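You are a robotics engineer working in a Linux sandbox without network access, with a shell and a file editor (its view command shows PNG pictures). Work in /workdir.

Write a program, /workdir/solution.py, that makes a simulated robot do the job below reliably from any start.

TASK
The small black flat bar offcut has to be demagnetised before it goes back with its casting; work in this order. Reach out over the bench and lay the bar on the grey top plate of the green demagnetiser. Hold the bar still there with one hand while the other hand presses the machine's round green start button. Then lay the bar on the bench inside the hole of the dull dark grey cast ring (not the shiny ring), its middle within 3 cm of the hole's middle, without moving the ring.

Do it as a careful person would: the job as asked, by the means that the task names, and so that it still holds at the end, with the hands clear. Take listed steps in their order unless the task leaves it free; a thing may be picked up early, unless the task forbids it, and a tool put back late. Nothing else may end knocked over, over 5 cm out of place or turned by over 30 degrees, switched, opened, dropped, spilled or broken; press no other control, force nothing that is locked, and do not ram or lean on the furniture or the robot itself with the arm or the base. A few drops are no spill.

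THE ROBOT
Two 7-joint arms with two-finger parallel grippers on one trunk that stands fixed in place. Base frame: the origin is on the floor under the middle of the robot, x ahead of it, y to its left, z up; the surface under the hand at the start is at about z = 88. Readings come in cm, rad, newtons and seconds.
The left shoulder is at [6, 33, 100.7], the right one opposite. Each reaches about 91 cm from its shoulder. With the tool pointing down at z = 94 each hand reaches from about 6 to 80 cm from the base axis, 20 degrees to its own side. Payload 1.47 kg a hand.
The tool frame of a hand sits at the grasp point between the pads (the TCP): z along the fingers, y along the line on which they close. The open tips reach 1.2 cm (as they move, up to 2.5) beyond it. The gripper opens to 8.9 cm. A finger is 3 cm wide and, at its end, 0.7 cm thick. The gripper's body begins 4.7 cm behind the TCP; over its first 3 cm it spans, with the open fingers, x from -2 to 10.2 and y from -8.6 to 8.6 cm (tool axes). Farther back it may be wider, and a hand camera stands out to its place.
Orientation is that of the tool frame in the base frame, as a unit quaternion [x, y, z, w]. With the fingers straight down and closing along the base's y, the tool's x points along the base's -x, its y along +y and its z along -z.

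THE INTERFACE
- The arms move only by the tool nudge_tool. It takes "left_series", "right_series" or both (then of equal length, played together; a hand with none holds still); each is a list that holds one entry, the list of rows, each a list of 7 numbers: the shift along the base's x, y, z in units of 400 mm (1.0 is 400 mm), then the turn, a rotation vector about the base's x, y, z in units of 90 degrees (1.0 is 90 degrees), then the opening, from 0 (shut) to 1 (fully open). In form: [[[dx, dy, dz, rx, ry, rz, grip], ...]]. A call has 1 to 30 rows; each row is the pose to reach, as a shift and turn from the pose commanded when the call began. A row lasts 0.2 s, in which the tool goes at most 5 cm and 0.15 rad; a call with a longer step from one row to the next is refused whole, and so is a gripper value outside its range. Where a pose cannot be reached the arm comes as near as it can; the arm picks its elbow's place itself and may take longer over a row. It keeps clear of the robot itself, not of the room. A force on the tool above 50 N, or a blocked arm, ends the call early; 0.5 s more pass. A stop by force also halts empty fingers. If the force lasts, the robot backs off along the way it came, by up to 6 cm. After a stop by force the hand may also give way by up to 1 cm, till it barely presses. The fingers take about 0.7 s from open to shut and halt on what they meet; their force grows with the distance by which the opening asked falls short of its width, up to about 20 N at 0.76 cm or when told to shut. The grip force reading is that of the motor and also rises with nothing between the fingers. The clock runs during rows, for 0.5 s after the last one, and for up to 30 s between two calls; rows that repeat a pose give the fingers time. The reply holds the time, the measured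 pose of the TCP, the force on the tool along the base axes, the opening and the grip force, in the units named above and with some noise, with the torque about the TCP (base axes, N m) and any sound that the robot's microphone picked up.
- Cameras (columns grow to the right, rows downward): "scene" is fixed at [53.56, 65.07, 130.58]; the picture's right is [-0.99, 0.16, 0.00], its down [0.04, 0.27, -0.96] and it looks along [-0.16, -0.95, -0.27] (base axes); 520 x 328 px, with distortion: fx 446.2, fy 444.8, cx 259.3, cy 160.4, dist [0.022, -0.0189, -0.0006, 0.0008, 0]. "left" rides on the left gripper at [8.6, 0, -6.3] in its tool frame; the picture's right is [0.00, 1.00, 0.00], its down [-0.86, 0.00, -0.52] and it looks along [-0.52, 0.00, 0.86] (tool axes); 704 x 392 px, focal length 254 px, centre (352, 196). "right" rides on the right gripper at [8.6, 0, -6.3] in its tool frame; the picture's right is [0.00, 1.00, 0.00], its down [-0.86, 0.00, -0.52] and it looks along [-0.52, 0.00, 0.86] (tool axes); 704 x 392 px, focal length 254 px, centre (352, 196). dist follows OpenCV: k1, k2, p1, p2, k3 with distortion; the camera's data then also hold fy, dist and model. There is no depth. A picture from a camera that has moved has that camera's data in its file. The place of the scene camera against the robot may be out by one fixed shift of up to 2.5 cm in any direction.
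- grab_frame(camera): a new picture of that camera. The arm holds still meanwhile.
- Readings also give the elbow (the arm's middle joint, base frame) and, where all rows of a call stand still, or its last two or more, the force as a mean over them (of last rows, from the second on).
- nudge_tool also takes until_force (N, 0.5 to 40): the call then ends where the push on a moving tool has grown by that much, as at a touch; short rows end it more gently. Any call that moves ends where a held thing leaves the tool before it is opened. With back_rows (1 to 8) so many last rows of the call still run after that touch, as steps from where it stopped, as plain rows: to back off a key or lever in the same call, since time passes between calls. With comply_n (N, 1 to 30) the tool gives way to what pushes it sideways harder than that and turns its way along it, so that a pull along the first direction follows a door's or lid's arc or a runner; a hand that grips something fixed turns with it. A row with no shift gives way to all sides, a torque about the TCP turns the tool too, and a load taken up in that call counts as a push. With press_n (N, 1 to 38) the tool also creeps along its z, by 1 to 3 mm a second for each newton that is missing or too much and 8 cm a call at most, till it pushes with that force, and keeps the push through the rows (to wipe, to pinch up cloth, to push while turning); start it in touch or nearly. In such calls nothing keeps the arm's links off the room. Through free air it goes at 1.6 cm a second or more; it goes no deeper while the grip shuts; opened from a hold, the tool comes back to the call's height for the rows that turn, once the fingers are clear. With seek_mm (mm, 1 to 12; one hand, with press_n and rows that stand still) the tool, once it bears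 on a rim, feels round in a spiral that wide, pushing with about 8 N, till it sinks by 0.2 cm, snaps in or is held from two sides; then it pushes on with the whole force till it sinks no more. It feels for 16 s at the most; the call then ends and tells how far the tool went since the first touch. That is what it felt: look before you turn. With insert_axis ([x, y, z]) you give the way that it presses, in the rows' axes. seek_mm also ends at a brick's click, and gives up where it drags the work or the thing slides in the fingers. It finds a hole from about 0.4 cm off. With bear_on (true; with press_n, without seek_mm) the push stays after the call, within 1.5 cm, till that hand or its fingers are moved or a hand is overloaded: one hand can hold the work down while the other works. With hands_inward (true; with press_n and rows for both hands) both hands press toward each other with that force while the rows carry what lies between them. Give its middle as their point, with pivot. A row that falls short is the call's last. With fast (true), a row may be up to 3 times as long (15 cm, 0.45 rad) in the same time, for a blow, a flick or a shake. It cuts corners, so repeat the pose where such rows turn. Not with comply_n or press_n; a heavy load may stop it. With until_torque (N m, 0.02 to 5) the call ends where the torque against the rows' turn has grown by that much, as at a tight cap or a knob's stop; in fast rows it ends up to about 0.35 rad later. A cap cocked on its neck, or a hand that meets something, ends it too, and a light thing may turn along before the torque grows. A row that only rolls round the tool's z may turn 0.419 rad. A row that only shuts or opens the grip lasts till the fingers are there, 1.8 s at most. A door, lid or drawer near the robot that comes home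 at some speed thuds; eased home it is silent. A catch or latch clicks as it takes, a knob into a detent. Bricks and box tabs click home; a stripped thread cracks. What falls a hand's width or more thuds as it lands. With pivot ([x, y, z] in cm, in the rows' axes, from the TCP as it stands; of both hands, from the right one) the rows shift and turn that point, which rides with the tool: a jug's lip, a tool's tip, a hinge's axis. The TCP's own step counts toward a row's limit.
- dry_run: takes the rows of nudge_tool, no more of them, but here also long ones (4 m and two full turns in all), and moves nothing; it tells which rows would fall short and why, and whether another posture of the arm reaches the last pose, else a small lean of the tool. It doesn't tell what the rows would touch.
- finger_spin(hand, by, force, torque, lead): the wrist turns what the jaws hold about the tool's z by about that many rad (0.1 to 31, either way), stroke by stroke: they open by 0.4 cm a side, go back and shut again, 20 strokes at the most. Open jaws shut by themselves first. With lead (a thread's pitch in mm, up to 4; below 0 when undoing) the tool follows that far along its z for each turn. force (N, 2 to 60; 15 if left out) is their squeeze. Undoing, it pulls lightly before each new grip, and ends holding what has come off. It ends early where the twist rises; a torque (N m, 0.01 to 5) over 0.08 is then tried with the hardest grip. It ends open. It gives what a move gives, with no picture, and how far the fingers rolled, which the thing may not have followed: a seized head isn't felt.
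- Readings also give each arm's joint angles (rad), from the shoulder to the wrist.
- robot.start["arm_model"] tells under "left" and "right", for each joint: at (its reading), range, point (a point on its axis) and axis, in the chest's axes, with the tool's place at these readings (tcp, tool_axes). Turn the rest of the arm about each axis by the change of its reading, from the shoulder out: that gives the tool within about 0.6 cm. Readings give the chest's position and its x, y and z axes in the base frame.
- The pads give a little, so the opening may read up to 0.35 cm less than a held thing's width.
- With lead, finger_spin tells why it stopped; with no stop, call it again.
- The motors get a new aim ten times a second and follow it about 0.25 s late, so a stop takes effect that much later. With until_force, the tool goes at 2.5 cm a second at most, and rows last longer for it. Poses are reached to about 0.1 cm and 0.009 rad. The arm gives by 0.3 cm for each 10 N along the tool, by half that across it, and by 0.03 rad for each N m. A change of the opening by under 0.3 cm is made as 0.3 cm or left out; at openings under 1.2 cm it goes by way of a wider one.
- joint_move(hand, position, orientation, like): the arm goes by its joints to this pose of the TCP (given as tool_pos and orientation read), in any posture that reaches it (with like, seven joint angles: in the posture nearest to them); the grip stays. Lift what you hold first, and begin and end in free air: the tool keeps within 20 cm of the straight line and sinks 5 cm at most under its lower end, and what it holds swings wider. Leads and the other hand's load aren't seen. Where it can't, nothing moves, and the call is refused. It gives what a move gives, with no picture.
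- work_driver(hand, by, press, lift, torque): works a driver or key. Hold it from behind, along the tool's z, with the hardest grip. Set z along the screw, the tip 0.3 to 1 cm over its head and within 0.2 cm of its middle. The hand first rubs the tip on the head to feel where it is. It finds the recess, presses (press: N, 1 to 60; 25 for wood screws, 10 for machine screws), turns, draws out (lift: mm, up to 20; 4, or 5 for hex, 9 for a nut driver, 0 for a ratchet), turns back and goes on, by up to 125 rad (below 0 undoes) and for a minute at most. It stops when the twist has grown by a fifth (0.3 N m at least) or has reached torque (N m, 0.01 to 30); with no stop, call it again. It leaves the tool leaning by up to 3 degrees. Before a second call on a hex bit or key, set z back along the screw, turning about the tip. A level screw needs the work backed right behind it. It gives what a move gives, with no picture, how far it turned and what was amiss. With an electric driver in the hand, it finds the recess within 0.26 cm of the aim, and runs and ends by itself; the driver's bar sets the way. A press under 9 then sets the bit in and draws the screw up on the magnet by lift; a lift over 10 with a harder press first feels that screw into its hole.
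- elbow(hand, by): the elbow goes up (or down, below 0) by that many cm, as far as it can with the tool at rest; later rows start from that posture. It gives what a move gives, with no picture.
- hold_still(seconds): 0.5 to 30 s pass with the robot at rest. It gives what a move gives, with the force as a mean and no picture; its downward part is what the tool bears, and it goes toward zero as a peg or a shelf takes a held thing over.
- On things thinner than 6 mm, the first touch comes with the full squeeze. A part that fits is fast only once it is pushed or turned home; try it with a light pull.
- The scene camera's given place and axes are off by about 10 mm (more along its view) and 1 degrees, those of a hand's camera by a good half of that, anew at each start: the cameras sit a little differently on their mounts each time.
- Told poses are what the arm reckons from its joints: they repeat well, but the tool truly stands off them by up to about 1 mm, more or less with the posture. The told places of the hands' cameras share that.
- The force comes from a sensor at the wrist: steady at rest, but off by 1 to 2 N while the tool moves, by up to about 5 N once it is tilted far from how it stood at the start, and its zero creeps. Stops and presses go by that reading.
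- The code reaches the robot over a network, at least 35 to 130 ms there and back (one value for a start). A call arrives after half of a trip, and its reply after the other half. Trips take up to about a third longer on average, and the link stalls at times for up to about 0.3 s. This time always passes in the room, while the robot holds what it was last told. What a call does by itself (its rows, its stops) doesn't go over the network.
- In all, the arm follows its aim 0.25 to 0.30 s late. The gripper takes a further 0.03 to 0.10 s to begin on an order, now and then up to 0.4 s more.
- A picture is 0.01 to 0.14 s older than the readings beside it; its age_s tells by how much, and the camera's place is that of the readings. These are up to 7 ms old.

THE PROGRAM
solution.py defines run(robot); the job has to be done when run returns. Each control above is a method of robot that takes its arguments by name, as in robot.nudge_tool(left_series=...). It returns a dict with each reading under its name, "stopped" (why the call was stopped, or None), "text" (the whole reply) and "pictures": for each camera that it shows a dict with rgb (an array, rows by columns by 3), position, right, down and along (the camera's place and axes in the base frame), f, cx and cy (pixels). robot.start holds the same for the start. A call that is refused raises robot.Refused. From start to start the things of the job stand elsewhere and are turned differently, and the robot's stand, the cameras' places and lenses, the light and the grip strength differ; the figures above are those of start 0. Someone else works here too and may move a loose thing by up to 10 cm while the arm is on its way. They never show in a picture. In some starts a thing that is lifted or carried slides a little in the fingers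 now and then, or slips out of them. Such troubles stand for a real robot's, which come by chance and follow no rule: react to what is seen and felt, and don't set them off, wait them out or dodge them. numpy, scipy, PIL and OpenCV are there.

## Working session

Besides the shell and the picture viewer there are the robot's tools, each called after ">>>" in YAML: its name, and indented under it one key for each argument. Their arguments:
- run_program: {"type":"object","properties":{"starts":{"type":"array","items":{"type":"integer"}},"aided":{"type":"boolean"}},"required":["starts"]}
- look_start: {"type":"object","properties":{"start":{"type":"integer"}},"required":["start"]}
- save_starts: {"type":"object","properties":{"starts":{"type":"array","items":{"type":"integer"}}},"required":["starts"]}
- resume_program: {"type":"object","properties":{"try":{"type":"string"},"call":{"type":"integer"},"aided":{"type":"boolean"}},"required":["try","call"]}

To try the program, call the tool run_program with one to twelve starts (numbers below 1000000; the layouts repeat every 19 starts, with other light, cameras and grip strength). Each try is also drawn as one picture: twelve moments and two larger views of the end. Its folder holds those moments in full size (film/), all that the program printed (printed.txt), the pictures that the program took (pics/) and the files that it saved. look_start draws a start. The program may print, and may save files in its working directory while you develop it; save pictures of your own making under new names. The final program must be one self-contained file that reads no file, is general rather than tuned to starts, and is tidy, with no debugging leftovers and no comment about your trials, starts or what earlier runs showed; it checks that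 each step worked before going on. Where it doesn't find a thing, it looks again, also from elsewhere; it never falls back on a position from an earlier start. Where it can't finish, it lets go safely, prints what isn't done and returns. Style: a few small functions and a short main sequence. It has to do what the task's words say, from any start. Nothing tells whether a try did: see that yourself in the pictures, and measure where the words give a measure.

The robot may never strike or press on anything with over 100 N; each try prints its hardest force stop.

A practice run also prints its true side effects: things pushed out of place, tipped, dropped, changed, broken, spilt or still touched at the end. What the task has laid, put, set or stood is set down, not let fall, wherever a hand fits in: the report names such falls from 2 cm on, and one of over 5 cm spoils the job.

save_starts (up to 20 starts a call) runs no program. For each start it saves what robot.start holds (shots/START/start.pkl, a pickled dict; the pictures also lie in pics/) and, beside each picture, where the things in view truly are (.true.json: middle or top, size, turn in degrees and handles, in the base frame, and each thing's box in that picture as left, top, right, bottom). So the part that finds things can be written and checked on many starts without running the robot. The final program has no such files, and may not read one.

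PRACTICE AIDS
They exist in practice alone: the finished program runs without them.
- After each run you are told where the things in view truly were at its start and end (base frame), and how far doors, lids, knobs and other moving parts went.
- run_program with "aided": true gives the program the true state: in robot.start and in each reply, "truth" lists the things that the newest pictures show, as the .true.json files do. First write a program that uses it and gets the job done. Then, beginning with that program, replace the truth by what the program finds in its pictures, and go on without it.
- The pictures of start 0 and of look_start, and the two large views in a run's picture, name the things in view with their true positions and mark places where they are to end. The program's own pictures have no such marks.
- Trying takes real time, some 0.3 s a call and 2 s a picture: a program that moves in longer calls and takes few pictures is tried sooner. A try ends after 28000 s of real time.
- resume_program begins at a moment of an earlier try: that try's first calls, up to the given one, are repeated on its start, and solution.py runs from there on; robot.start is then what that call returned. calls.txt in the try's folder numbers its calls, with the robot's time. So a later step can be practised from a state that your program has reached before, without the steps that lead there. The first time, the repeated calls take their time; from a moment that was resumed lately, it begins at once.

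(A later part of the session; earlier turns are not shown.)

View /workdir/v/m0.png

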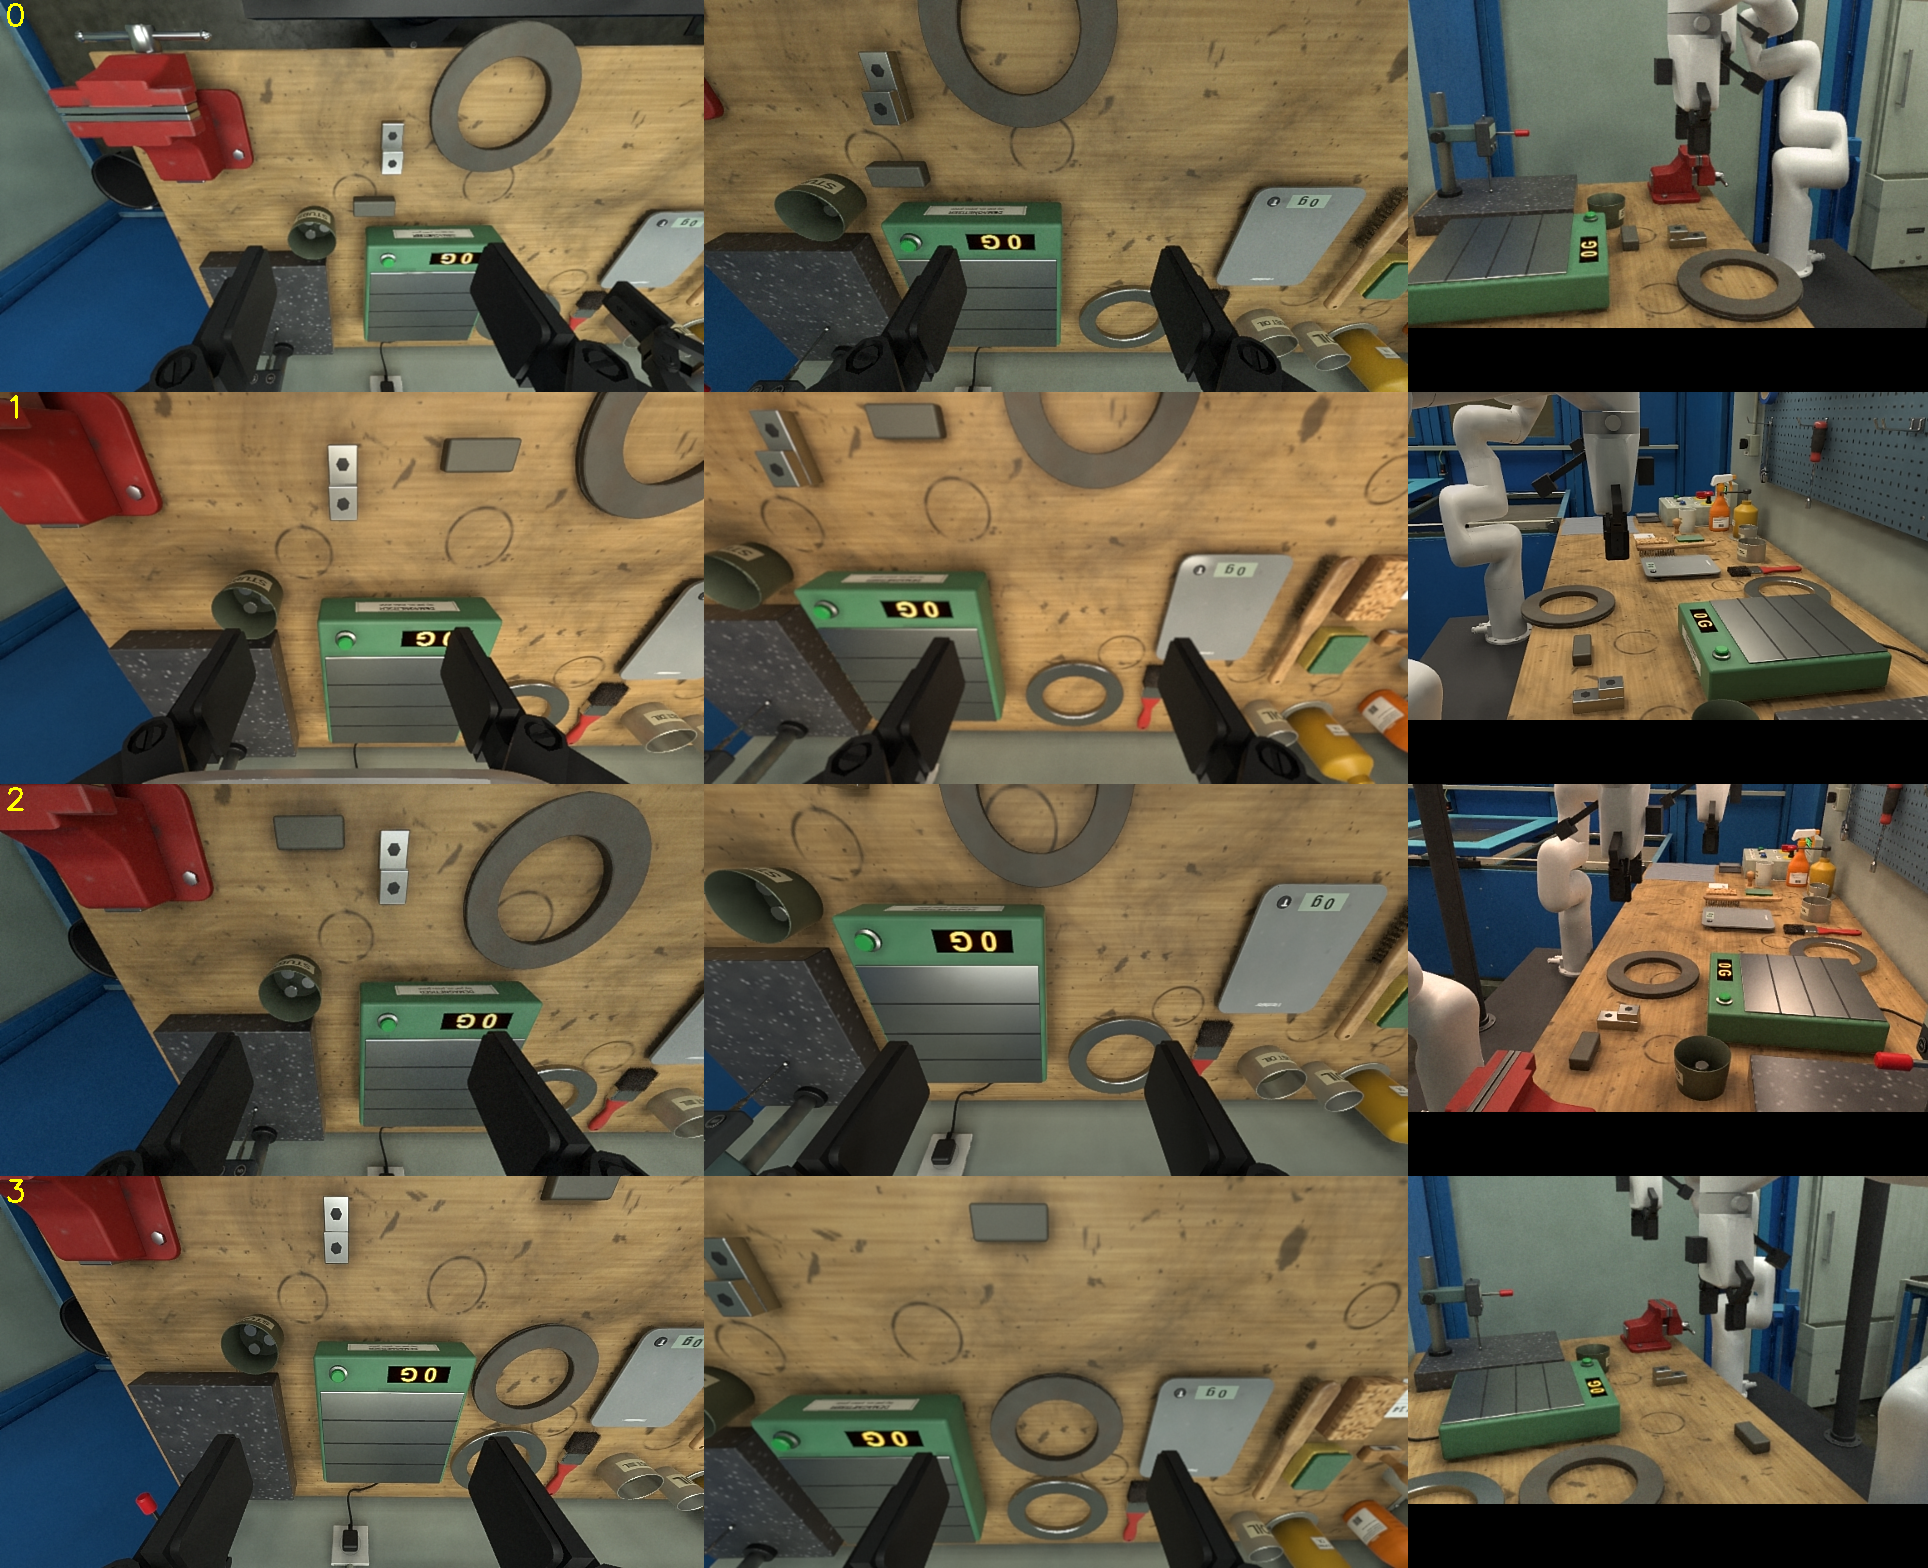

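View /workdir/v/m1.png

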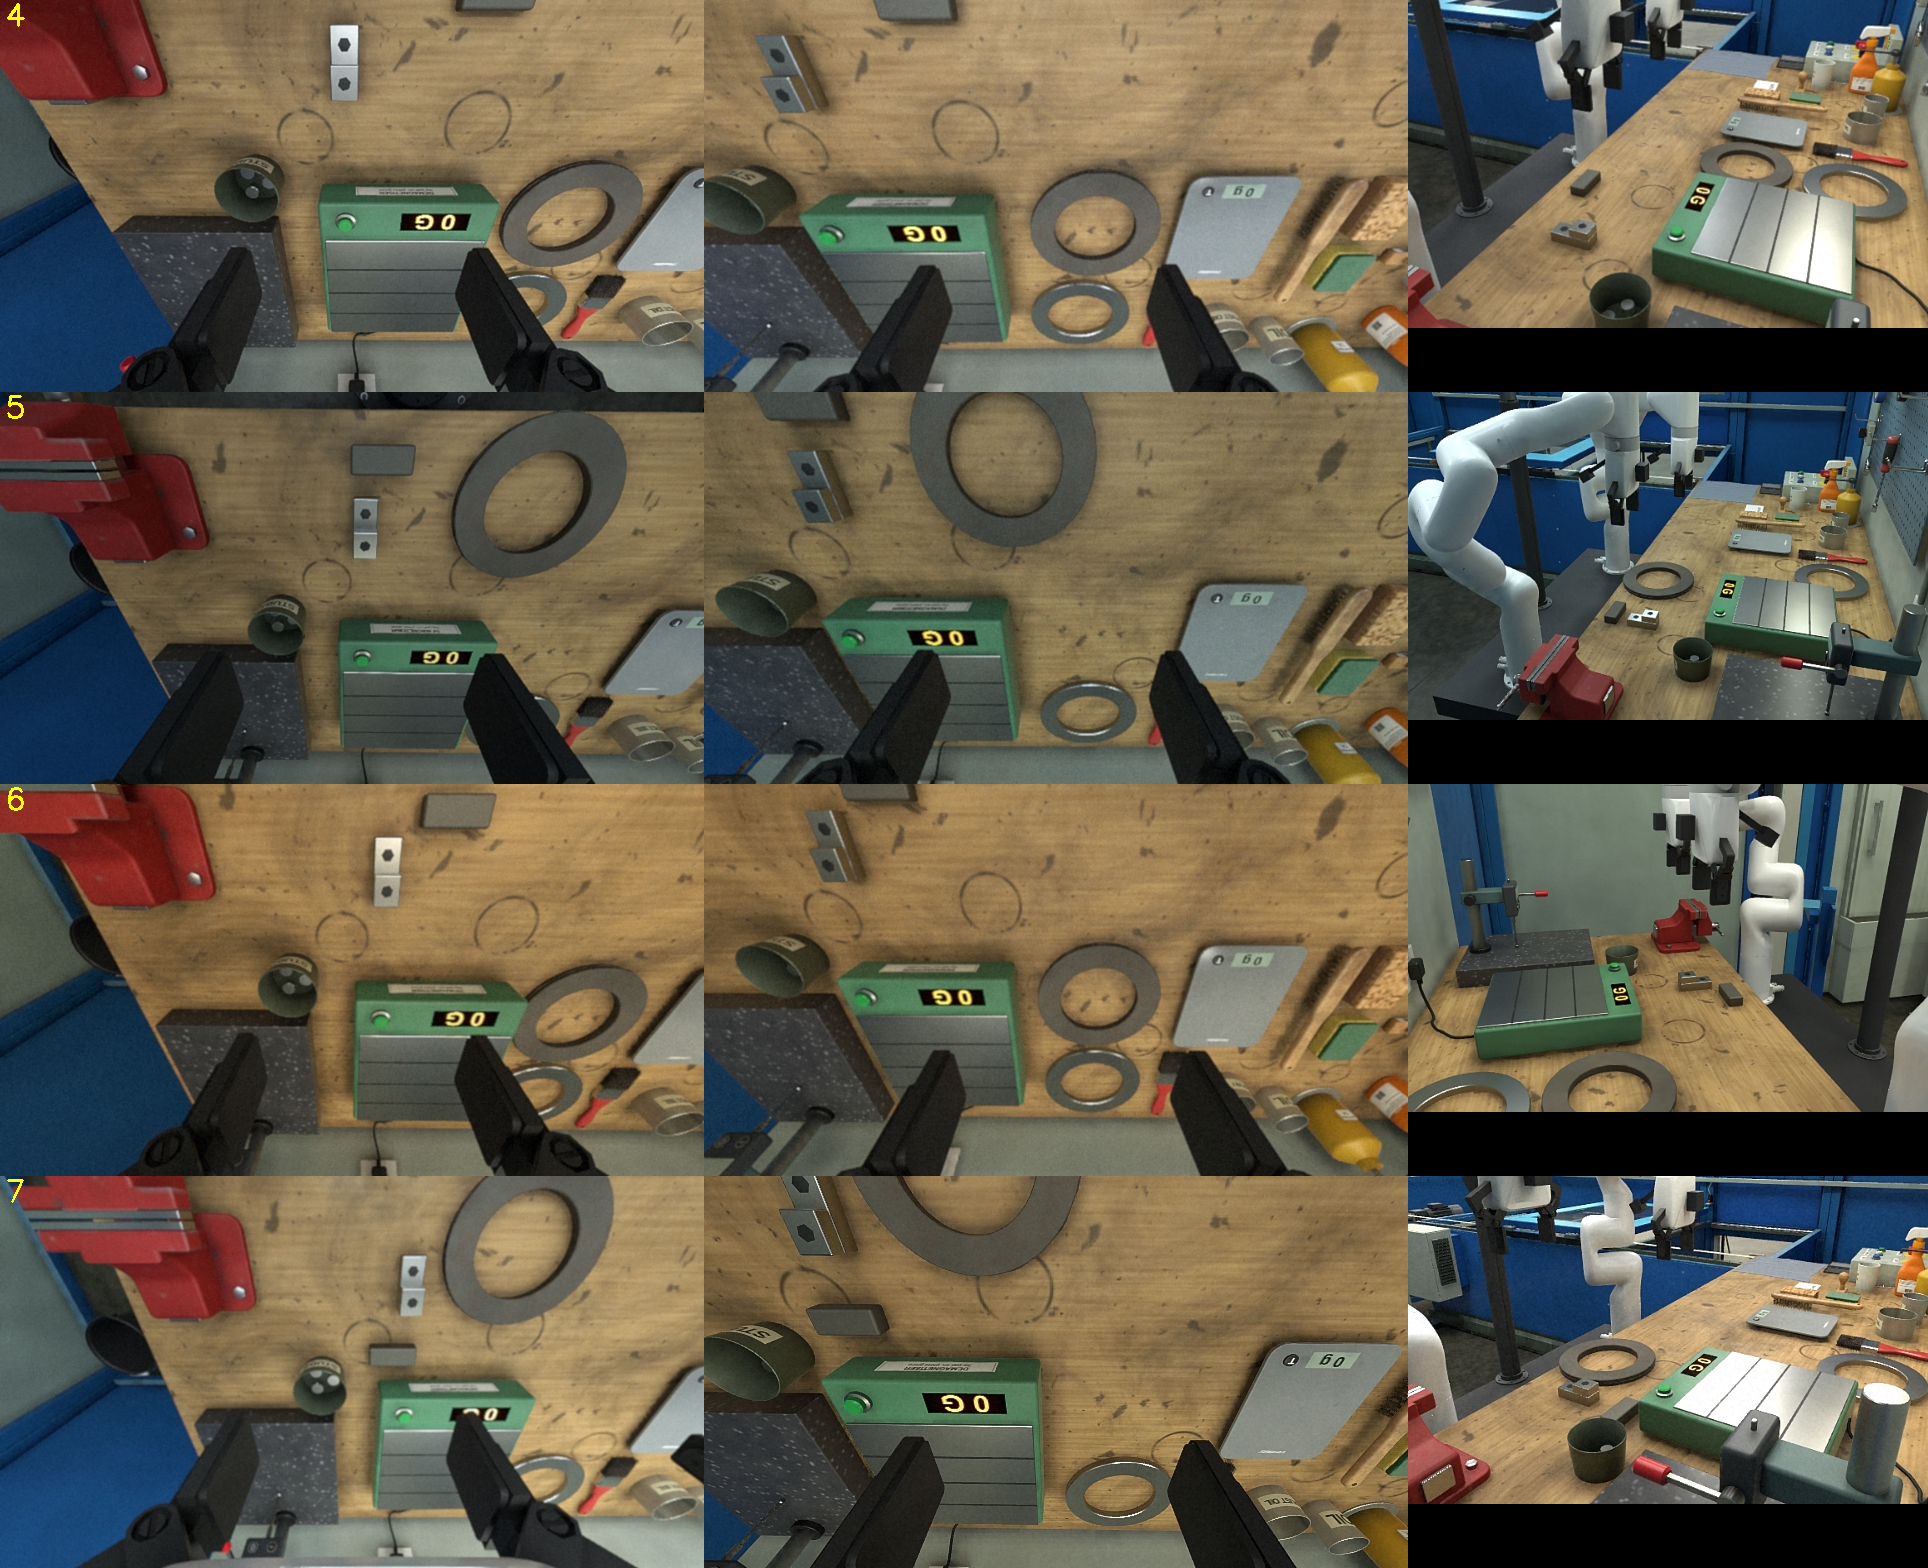

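View /workdir/v/m2.png

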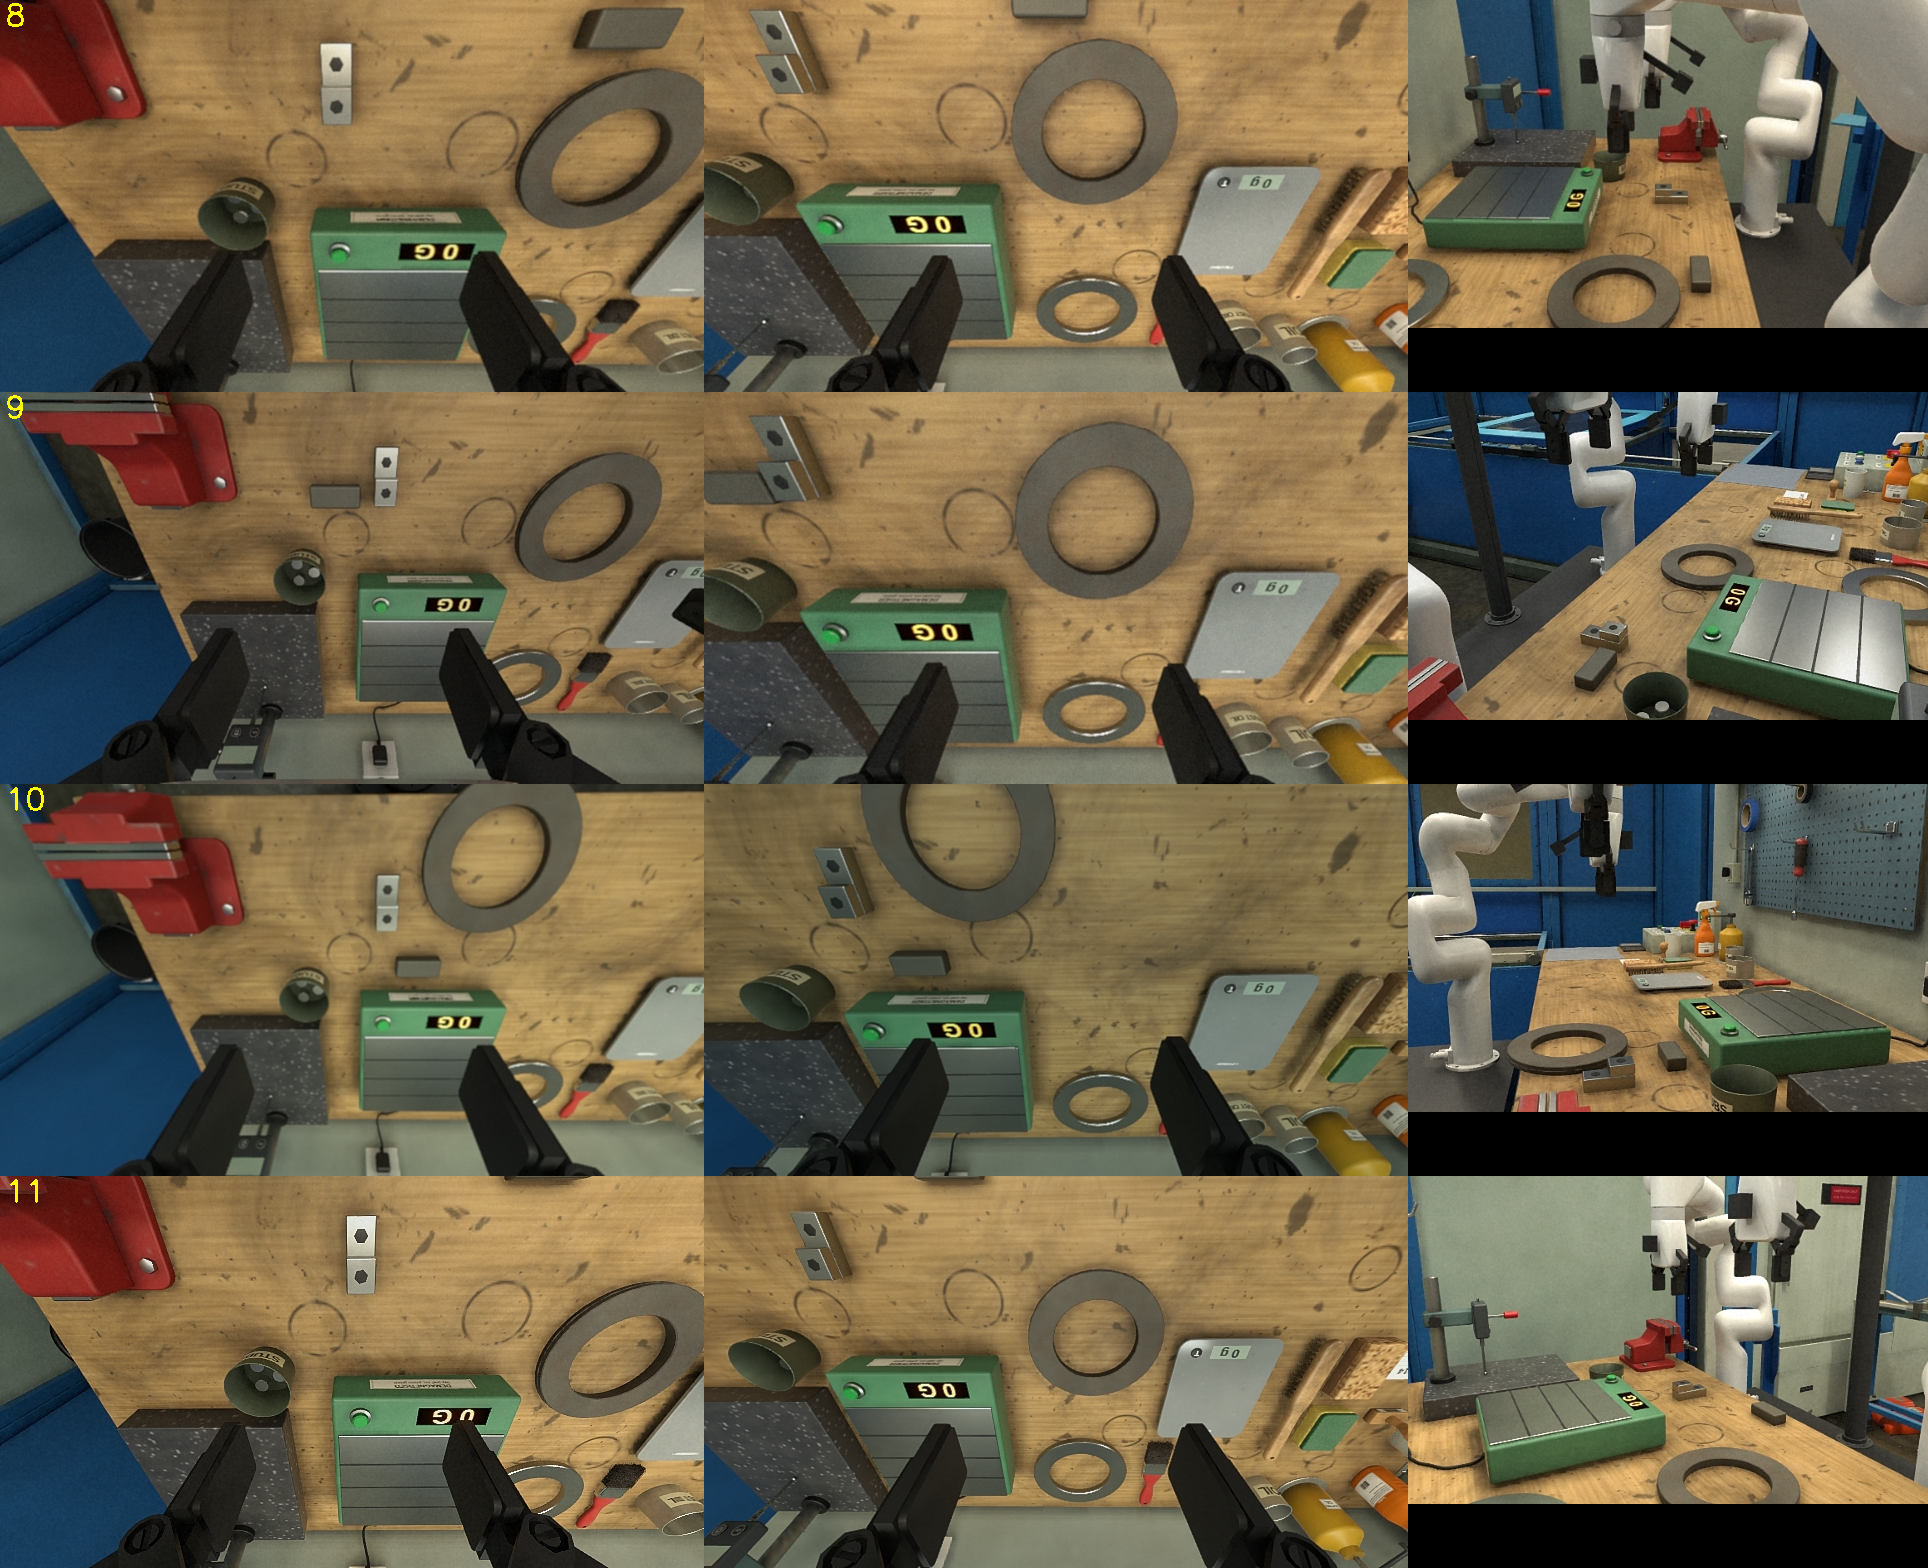

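View /workdir/v/m3.png

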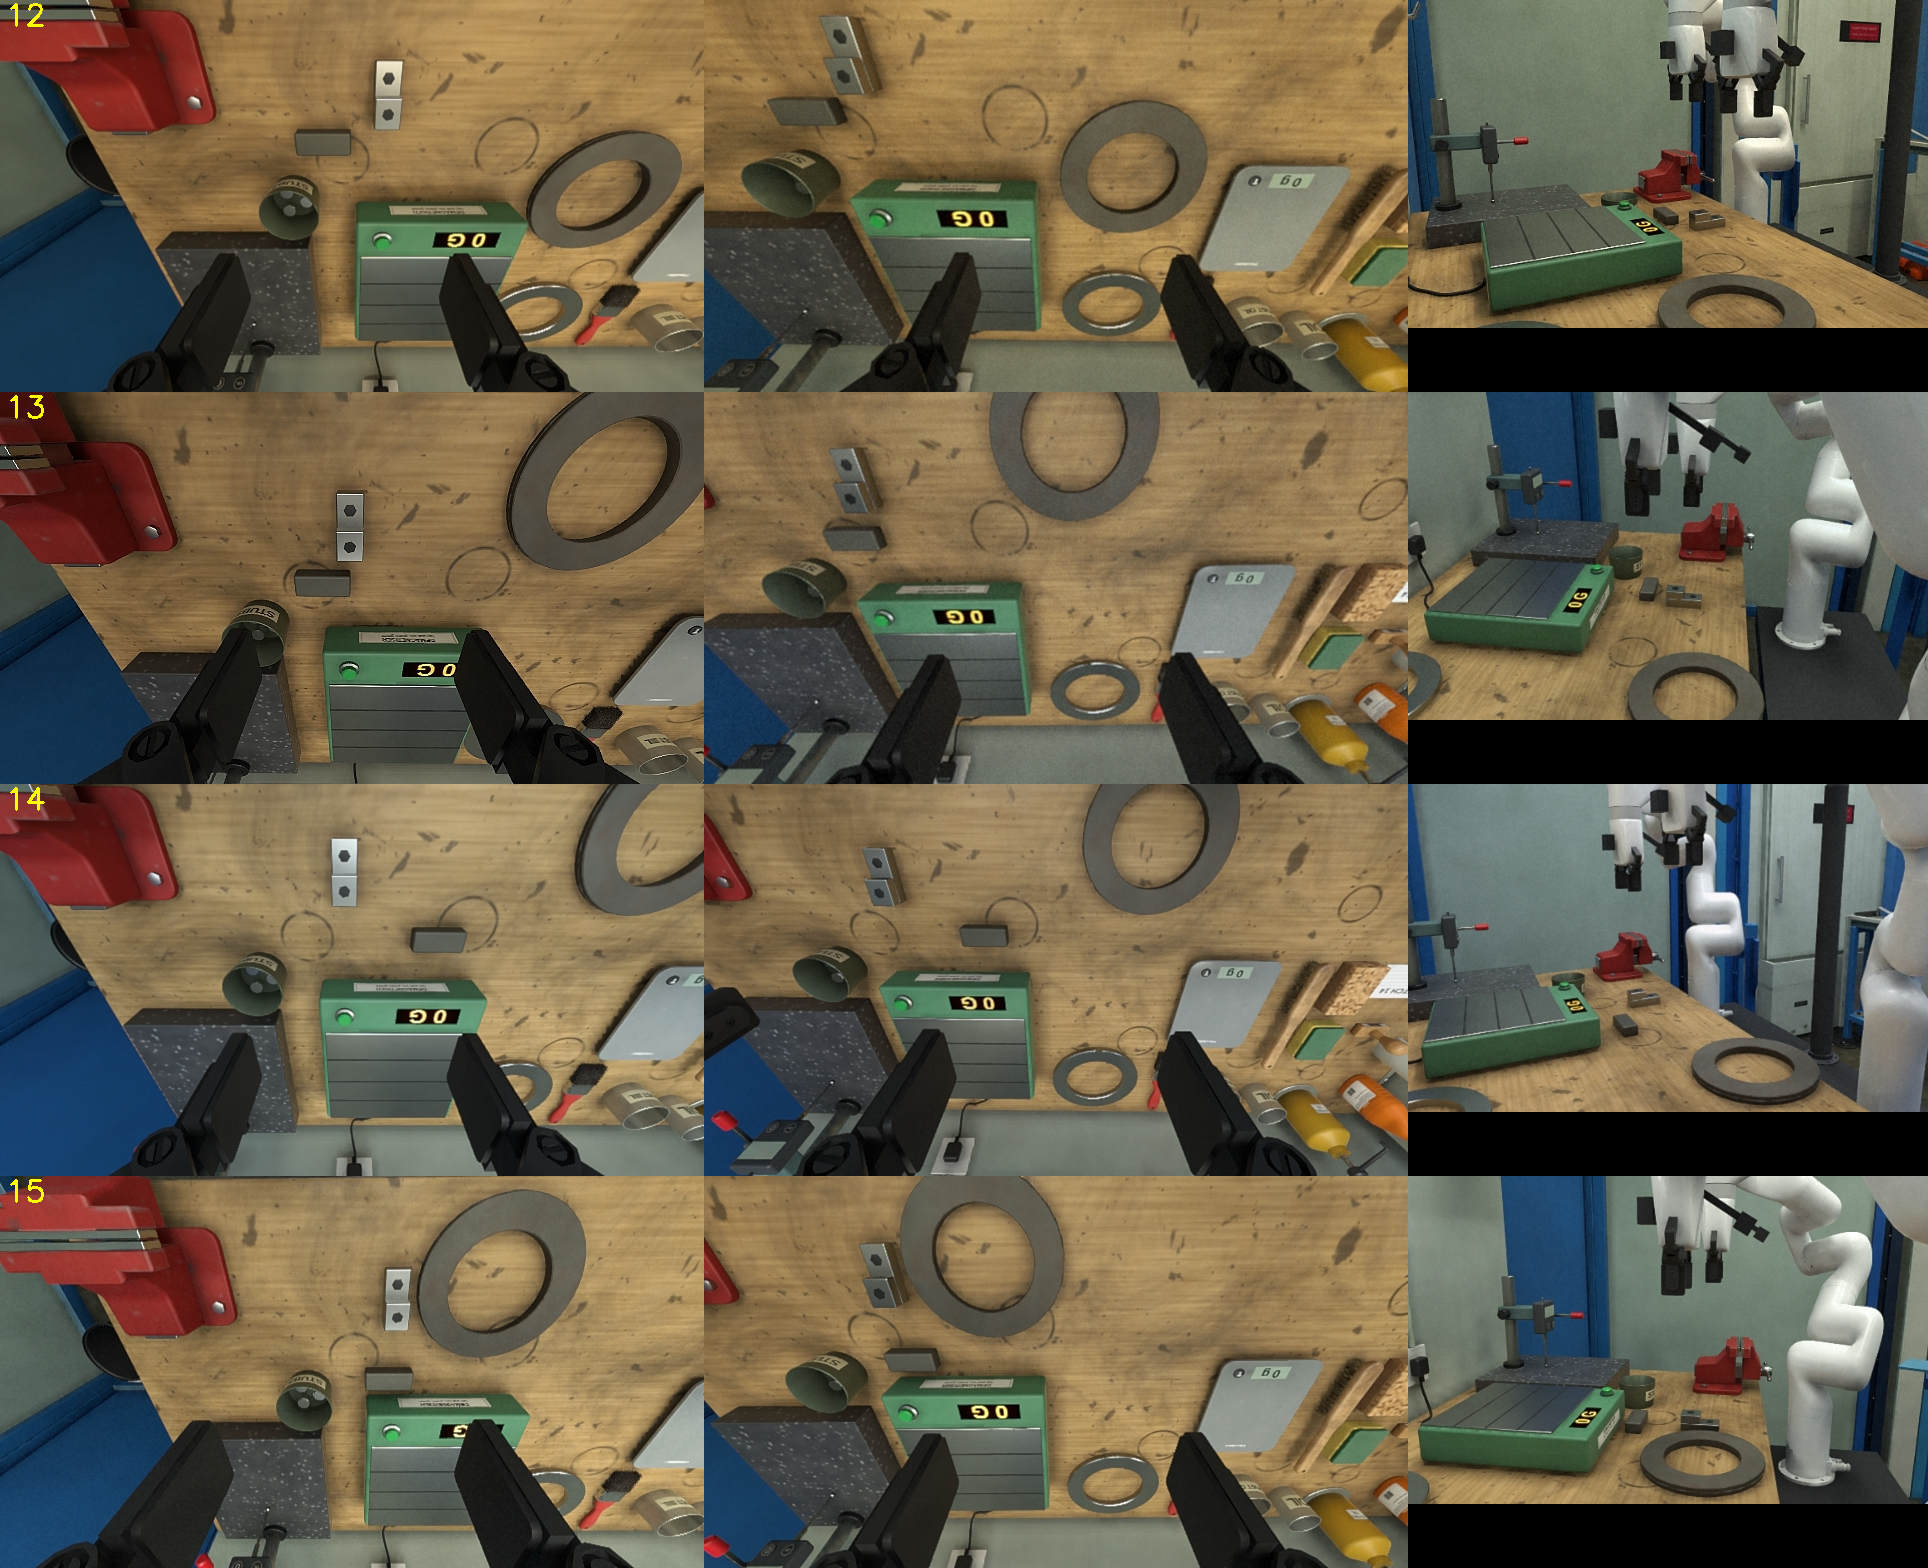

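View /workdir/v/m4.png

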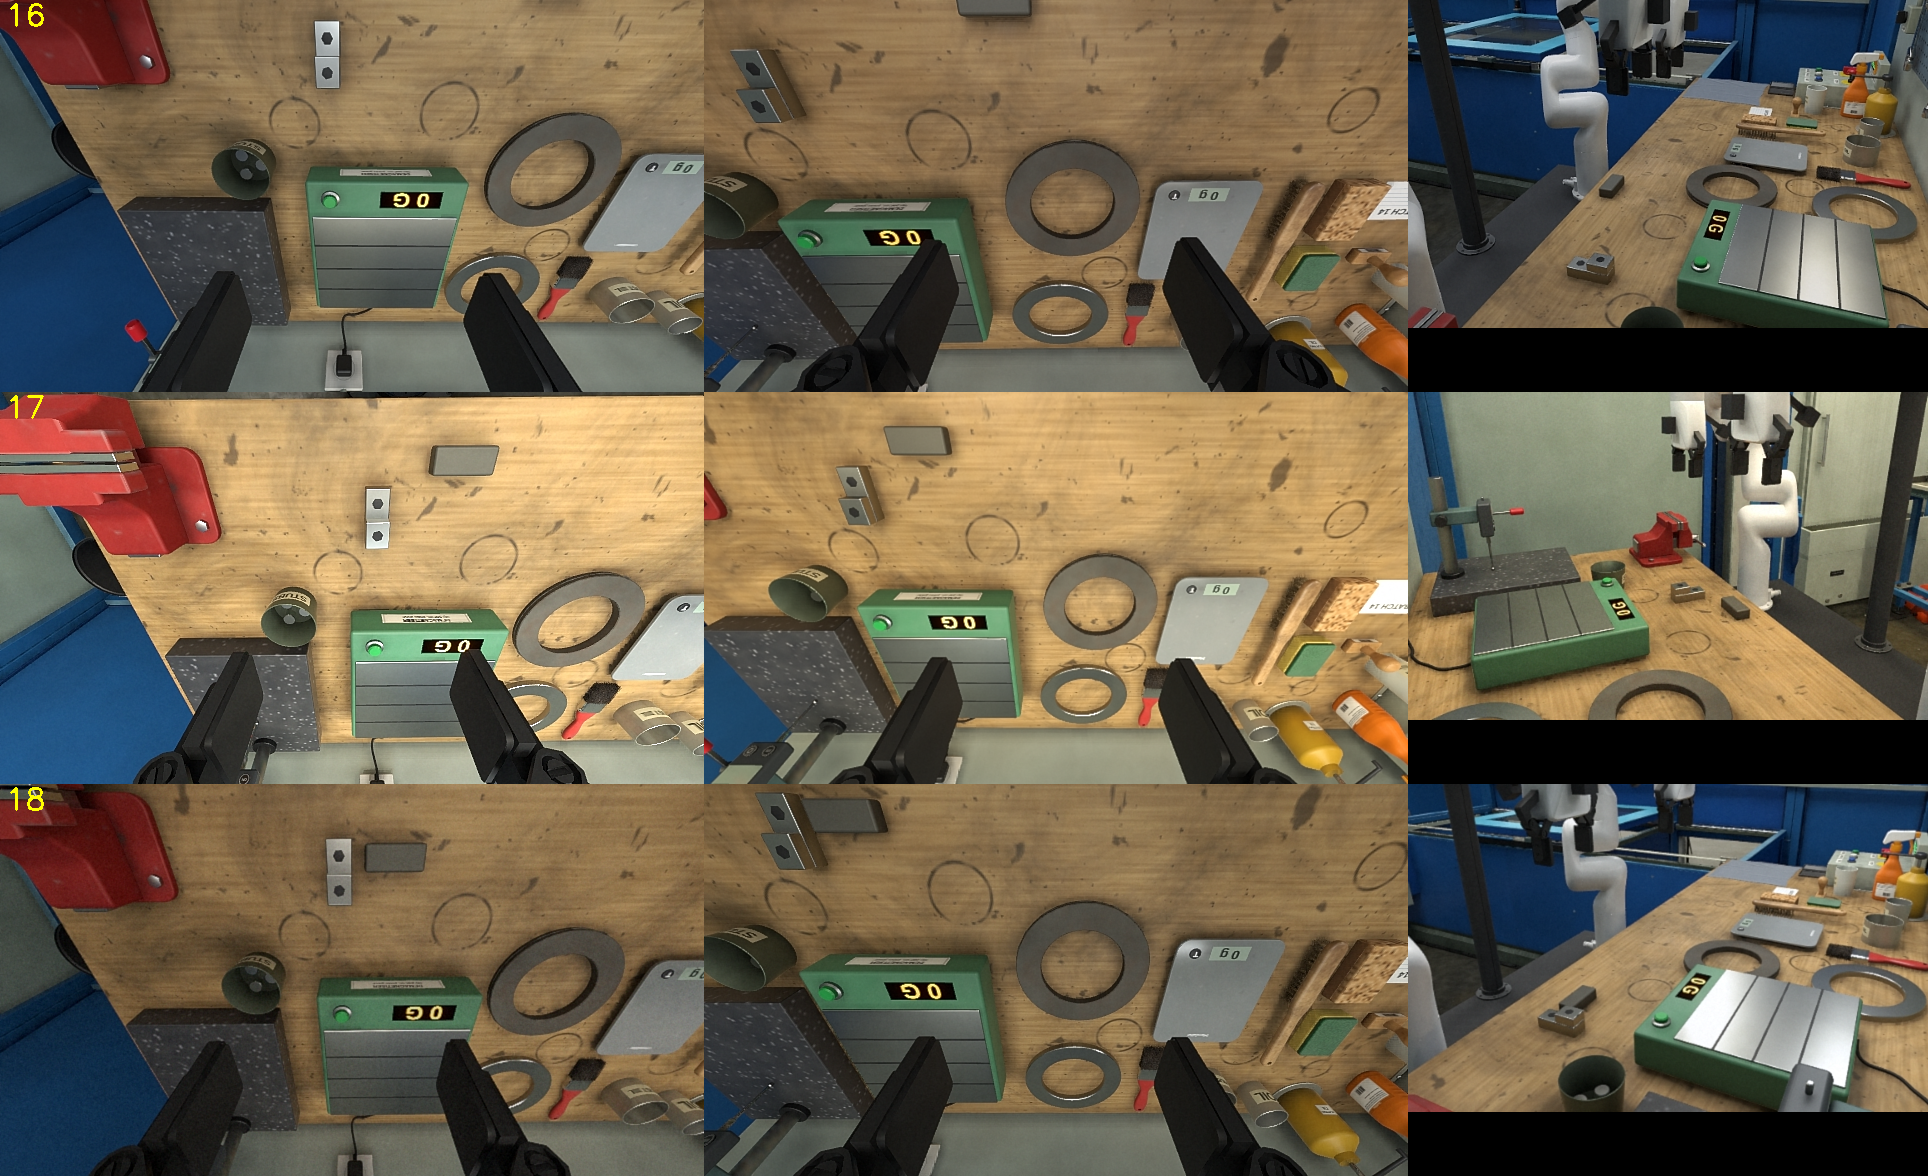

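```bash
cd /workdir; mkdir -p dev; cat > dev/lib0.py <<'E'
import numpy as np, cv2, pickle
from scipy.spatial.transform import Rotation as Rot
def axes(psi,lean):
    p,l=np.radians([psi,lean]); c,s=np.cos(p),np.sin(p)
    return np.array([[np.cos(l)*c,np.cos(l)*s,np.sin(l)],[s,-c,0],[np.sin(l)*c,np.sin(l)*s,-np.cos(l)]]).T
LOG=[]
class Arm:
    def __init__(s,robot,side,st):
        s.r=robot;s.side=side;s.st=st;s.psi=-180. if side=='left' else 180.;s.lean=0.;s.grip=1.
    @property
    def pos(s): return np.array(s.st[s.side+'_tool_pos'])
    @property
    def R(s): return Rot.from_quat(s.st[s.side+'_orientation']).as_matrix()
    def rows(s,pos,psi,lean,grip,step):
        n=int(np.ceil(max(np.linalg.norm(pos-s.pos)/step,np.hypot(psi-s.psi,lean-s.lean)/7.5,1)))
        out=[]
        for t in np.arange(1,n+1)/n:
            R=axes(s.psi+t*(psi-s.psi),s.lean+t*(lean-s.lean))
            out.append([*(t*(pos-s.pos)/40),*(Rot.from_matrix(R@s.R.T).as_rotvec()/(np.pi/2)),grip])
        return np.array(out).tolist()
    def move(s,pos=None,psi=None,lean=None,grip=None,step=4.,hold=0,**kw):
        pos=s.pos if pos is None else np.array(pos,float); psi=s.psi if psi is None else psi; lean=s.lean if lean is None else lean
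        s.grip=s.grip if grip is None else grip
        rows=s.rows(pos,psi,lean,s.grip,step); rows+=[rows[-1]]*hold
        r=s.r.nudge_tool(**{s.side+'_series':[rows]},**kw); s.st.update(r); s.psi=psi;s.lean=lean
        print('move',s.side,np.round(pos,2),psi,lean,'->',s.pos,'err',round(np.degrees(Rot.from_matrix(axes(psi,lean)@s.R.T).magnitude()),2),'F',r[s.side+'_ft_force'],'w',r[s.side+'_grip_width'],'gf',r[s.side+'_grasp_force'],'stop',r['stopped'],'q',r[s.side+'_joint angles'],'t',r['clock'],list(r.get('pictures',{})))
        extra=[l for l in r['text'].split('\n') if not l.startswith(('left_','right_','chest','clock'))]
        if extra: print('   ',extra)
        return r
    def dry(s,pos,psi,lean):
        r=s.r.dry_run(**{s.side+'_series':[s.rows(np.array(pos,float),psi,lean,s.grip,4.)]})
        return r
    def look(s,cam=None):
        r=s.r.grab_frame(camera=cam or s.side); s.st.update(r); LOG.append(r); pickle.dump(LOG,open('log.pkl','wb')); return r
E
cat dev/lib0.py > solution.py; cat >> solution.py <<'E'
def run(robot):
    st=dict(robot.start); T={t['name']:t for t in st['truth']} if isinstance(st['truth'],list) else None
    print(type(st['truth']), list(T))
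    L=Arm(robot,'left',st);R=Arm(robot,'right',st)
    r=R.move([30,-42,122]); print(r['text']); print(r.keys())
    L.move([40,5,125],-180,0); r=L.look(); print(r['text'])
    L.move([40,5,125],-90,30); L.look()
    for a in [([70.5,-12,98.2],-35,30),([70.5,-12,98.2],-35,20),([21.2,13.6,91],-90,30),([21.2,13.6,91],90,30),([47,-23.4,91],0,30),([47,-25,91],-90,0)]:
        r=L.dry(*a); print(a,{k:v for k,v in r.items() if k not in('pictures','truth')})
    L.move([40,5,125],0,30); L.look()
    bar=np.array(T['flat bar offcut']['centre'])
    L.move([bar[0],bar[1],108],0,30); r=L.look(); T={t['name']:t for t in r['truth']}; bar=np.array(T['flat bar offcut']['centre']);print(bar)
    L.move([bar[0],bar[1],100],0,30); r=L.look(); T={t['name']:t for t in r['truth']}; bar=np.array(T['flat bar offcut']['centre']);print(bar)
    L.move([bar[0]-.6,bar[1],90.3],0,30,step=1,until_force=6); L.look(); L.look('scene')
    L.move(grip=0,hold=4); L.look()
    L.move(L.pos+[0,0,11],step=2,hold=3); L.look()
    pl=np.array(T['demagnetiser plate']['top'])
    L.move(pl+[-2,1,5],-35,30,step=3,hold=3); L.look()
    L.move(L.pos+[0,0,-4],step=.5,until_force=7); L.look();L.look('scene')
    b=np.array(T['demagnetiser start button']['centre'])
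    R.move([b[0]-8,b[1]-5,112],180,0,grip=0); R.look()
    R.move([b[0],b[1],102],180,0); R.look(); R.look('scene')
    R.move([b[0],b[1],97.5],step=.3,until_force=8); R.look(); R.look('scene')
    for i in range(3):
        r=robot.hold_still(seconds=1); print(r['text']); R.look()
    R.move([b[0],b[1],103]); R.look()
    for i in range(3):
        r=robot.hold_still(seconds=2); print(r['text']); R.look()
    R.move([35,-35,115]);
    L.move(L.pos+[0,0,3],step=1.5,hold=3)
    L.move([45,-2,101],-35,30,step=3); r=L.look(); T.update({t['name']:t for t in r['truth']})
    c=np.array(T['cast ring blank']['centre'])
    L.move([c[0],c[1],94],step=3); L.look()
    L.move([c[0],c[1],89],step=.5,until_force=6); L.look()
    L.move(grip=1,hold=4); L.move(L.pos+[0,0,20]); L.look()
E
```

```text
(no output)
```

>>> run_program:
  starts: [0]
  aided: true

```text
start 0: the program ran to its end; ended at 69 s after 62 calls; force stops 0; side effects: none; picture: runs/002_start0/film.png
truly, at the start (base frame, cm): flat bar offcut middle [47.0, -23.4, 89.2], turned 90.0 degrees; demagnetiser plate top [70.5, -12.0, 95.4], turned 90.0 degrees; demagnetiser start button middle [55.0, -21.0, 95.8], slid to -0.0 (shut 0.0, open 0.5); checking bench top top [60.0, 25.0, 88.0], turned 90.0 degrees; cast ring blank middle [29.0, -4.1, 88.8], turned 90.0 degrees; spare chuck jaw middle [35.0, -21.0, 90.0], turned 90.0 degrees; bench vice jaw middle [27.0, -53.0, 95.0], slid to -0.0 (shut 0.0, open 8.0); demagnetiser middle [67.5, -12.0, 91.7], turned 90.0 degrees; stub tin middle [51.5, -35.0, 91.0], turned 90.0 degrees; bench vice screw bar middle [19.5, -53.0, 92.6], turned to -0.0 degrees (shut 0.0, open 200.0); bar stub middle [51.5, -33.0, 89.2], turned 90.0 degrees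; bar stub middle [53.2, -36.0, 89.2], turned 90.0 degrees; parts scale tare button middle [51.4, 34.0, 89.9], slid to -0.0 (shut 0.0, open 0.2)
truly, at the end (base frame, cm): flat bar offcut middle [29.5, -4.5, 89.2], turned 55.0 degrees; demagnetiser plate top [70.5, -12.0, 95.4], turned 90.0 degrees; demagnetiser start button middle [55.0, -21.0, 95.8], slid to -0.0 (shut 0.0, open 0.5); checking bench top top [60.0, 25.0, 88.0], turned 90.0 degrees; cast ring blank middle [29.0, -4.1, 88.8], turned 90.0 degrees; spare chuck jaw middle [35.0, -21.0, 90.0], turned 90.0 degrees; bench vice jaw middle [27.0, -53.0, 95.0], slid to -0.0 (shut 0.0, open 8.0); stub tin middle [51.5, -35.0, 91.0], turned 90.0 degrees; bar stub middle [51.5, -33.0, 89.2], turned 90.0 degrees; bar stub middle [53.2, -36.0, 89.2], turned 90.0 degrees; bench vice screw bar middle [19.5, -53.0, 92.6], turned to -0.0 degrees (shut 0.0, open 200.0); gauge lifting lever middle [74.7, -50.6, 107.0], turned to -0.0 degrees (shut 0.0, open 45.0); demagnetiser middle [67.5, -12.0, 91.7], turned 90.0 degrees
truly, parts that move: demagnetiser start button slides from 0 (shut) to 5 (open) mm: -0 at the start, -0 to 3.8 on the way, -0 at the end; bench vice jaw slides from 0 (shut) to 80 (open) mm: -0 at the start, -0 to -0 on the way, -0 at the end; bench vice screw bar turns from 0 (shut) to 200 (open) degrees: -0 at the start, -0 to -0 on the way, -0 at the end; parts scale tare button slides from 0 (shut) to 2 (open) mm: -0 at the start, -0 to -0 on the way, -0 at the end; gauge power key slides from 0 (shut) to 2 (open) mm: -0 at the start, -0 to -0 on the way, -0 at the end; gauge lifting lever turns from 0 (shut) to 45 (open) degrees: -0 at the start, -0 to -0 on the way, -0 at the end; gauge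 zero key slides from 0 (shut) to 2 (open) mm: -0 at the start, -0 to -0 on the way, -0 at the end; gauge plunger slides from 0 (shut) to 28 (open) mm: -0 at the start, -0 to -0 on the way, -0 at the end
-21.06, 102.83]
right_orientation: [0.0, 1.0, 0.001, 0.0]
right_ft_force: [0.4, -0.2, -0.7]
right_mean force: [0.46, -0.16, -0.56]
right_torque: [0.04, 0.06, 0.0]
right_grip_width: 0.0
right_grasp_force: 11.2
right_joint angles: [2.133, -0.436, -1.649, 1.742, -0.443, 1.381, -2.578]
right_elbow: [17.22, -40.99, 127.08]
chest position: [-0.0, 0.01, 100.71]
chest axes: [[1.0, 0.0, -0.0001], [0.0, 1.0, 0.0], [0.0001, 0.0, 1.0]]
move right [ 35. -35. 115.] 180 0 -> [ 35.01 -34.95 114.95] err 0.36 F [0.0, 0.6, -0.2] w 0.0 gf 10.8 stop None q [1.182, -0.894, -0.625, 1.998, -0.504, 1.887, -2.557] t 54.3 []
    ["right joints allow a turn about the tool's z of: [6.283, -1.396]"]
move left [ 68.53 -11.   100.68] -35 30 -> [ 68.46 -11.   100.62] err 0.15 F [-0.2, 0.1, -4.9] w 8.02 gf 20.3 stop None q [0.075, 0.892, 0.979, 1.126, -0.904, 0.955, 0.394] t 56.0 []
    ["left joints allow a turn about the tool's z of: [3.491, -2.793]"]
move left [ 45.  -2. 101.] -35 30 -> [ 45.09  -2.07 101.13] err 0.06 F [-0.1, 0.3, -4.9] w 8.02 gf 20.0 stop None q [-1.148, 0.408, 1.984, 2.239, -0.78, 0.665, 0.688] t 59.2 []
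    ["left joints allow a turn about the tool's z of: [4.014, -2.618]"]
move left [29.  -4.1 94. ] -35 30 -> [29.04 -4.03 94.  ] err 0.06 F [-0.1, -0.2, -4.9] w 8.02 gf 19.6 stop None q [-1.288, 0.442, 2.374, 2.576, -1.004, 0.628, 1.216] t 61.4 []
    ["left joints allow a turn about the tool's z of: [4.363, -2.094]"]
move left [29.  -4.1 89. ] -35 30 -> [29.04 -4.14 90.29] err 0.17 F [-0.2, 0.6, -2.0] w 8.02 gf 19.0 stop stopped in row 11 (left hand): the force on the tool changed by as much as was asked; the commanded pose now lies on the row's line, as far along as the tool got q [-1.279, 0.328, 2.311, 2.606, -1.089, 0.487, 1.311] t 64.2 []
    ["left joints allow a turn about the tool's z of: [4.538, -1.92]", "stopped in row 11 (left hand): the force on the tool changed by as much as was asked; the commanded pose now lies on the row's line, as far along as the tool got"]
move left [29.04 -4.14 90.29] -35 30 -> [28.94 -4.11 90.17] err 0.33 F [-0.3, 0.4, -0.1] w 8.89 gf 0.0 stop None q [-1.276, 0.323, 2.313, 2.604, -1.084, 0.494, 1.311] t 66.8 []
    ["left joints allow a turn about the tool's z of: [4.538, -1.92]"]
move left [ 28.94  -4.11 110.17] -35 30 -> [ 28.93  -4.05 110.22] err 0.17 F [0.1, 0.0, -0.3] w 8.89 gf 0.1 stop None q [-1.213, 0.63, 2.545, 2.258, -0.777, 1.114, 0.995] t 68.5 []
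    ["left joints allow a turn about the tool's z of: [4.363, -2.269]"]
```

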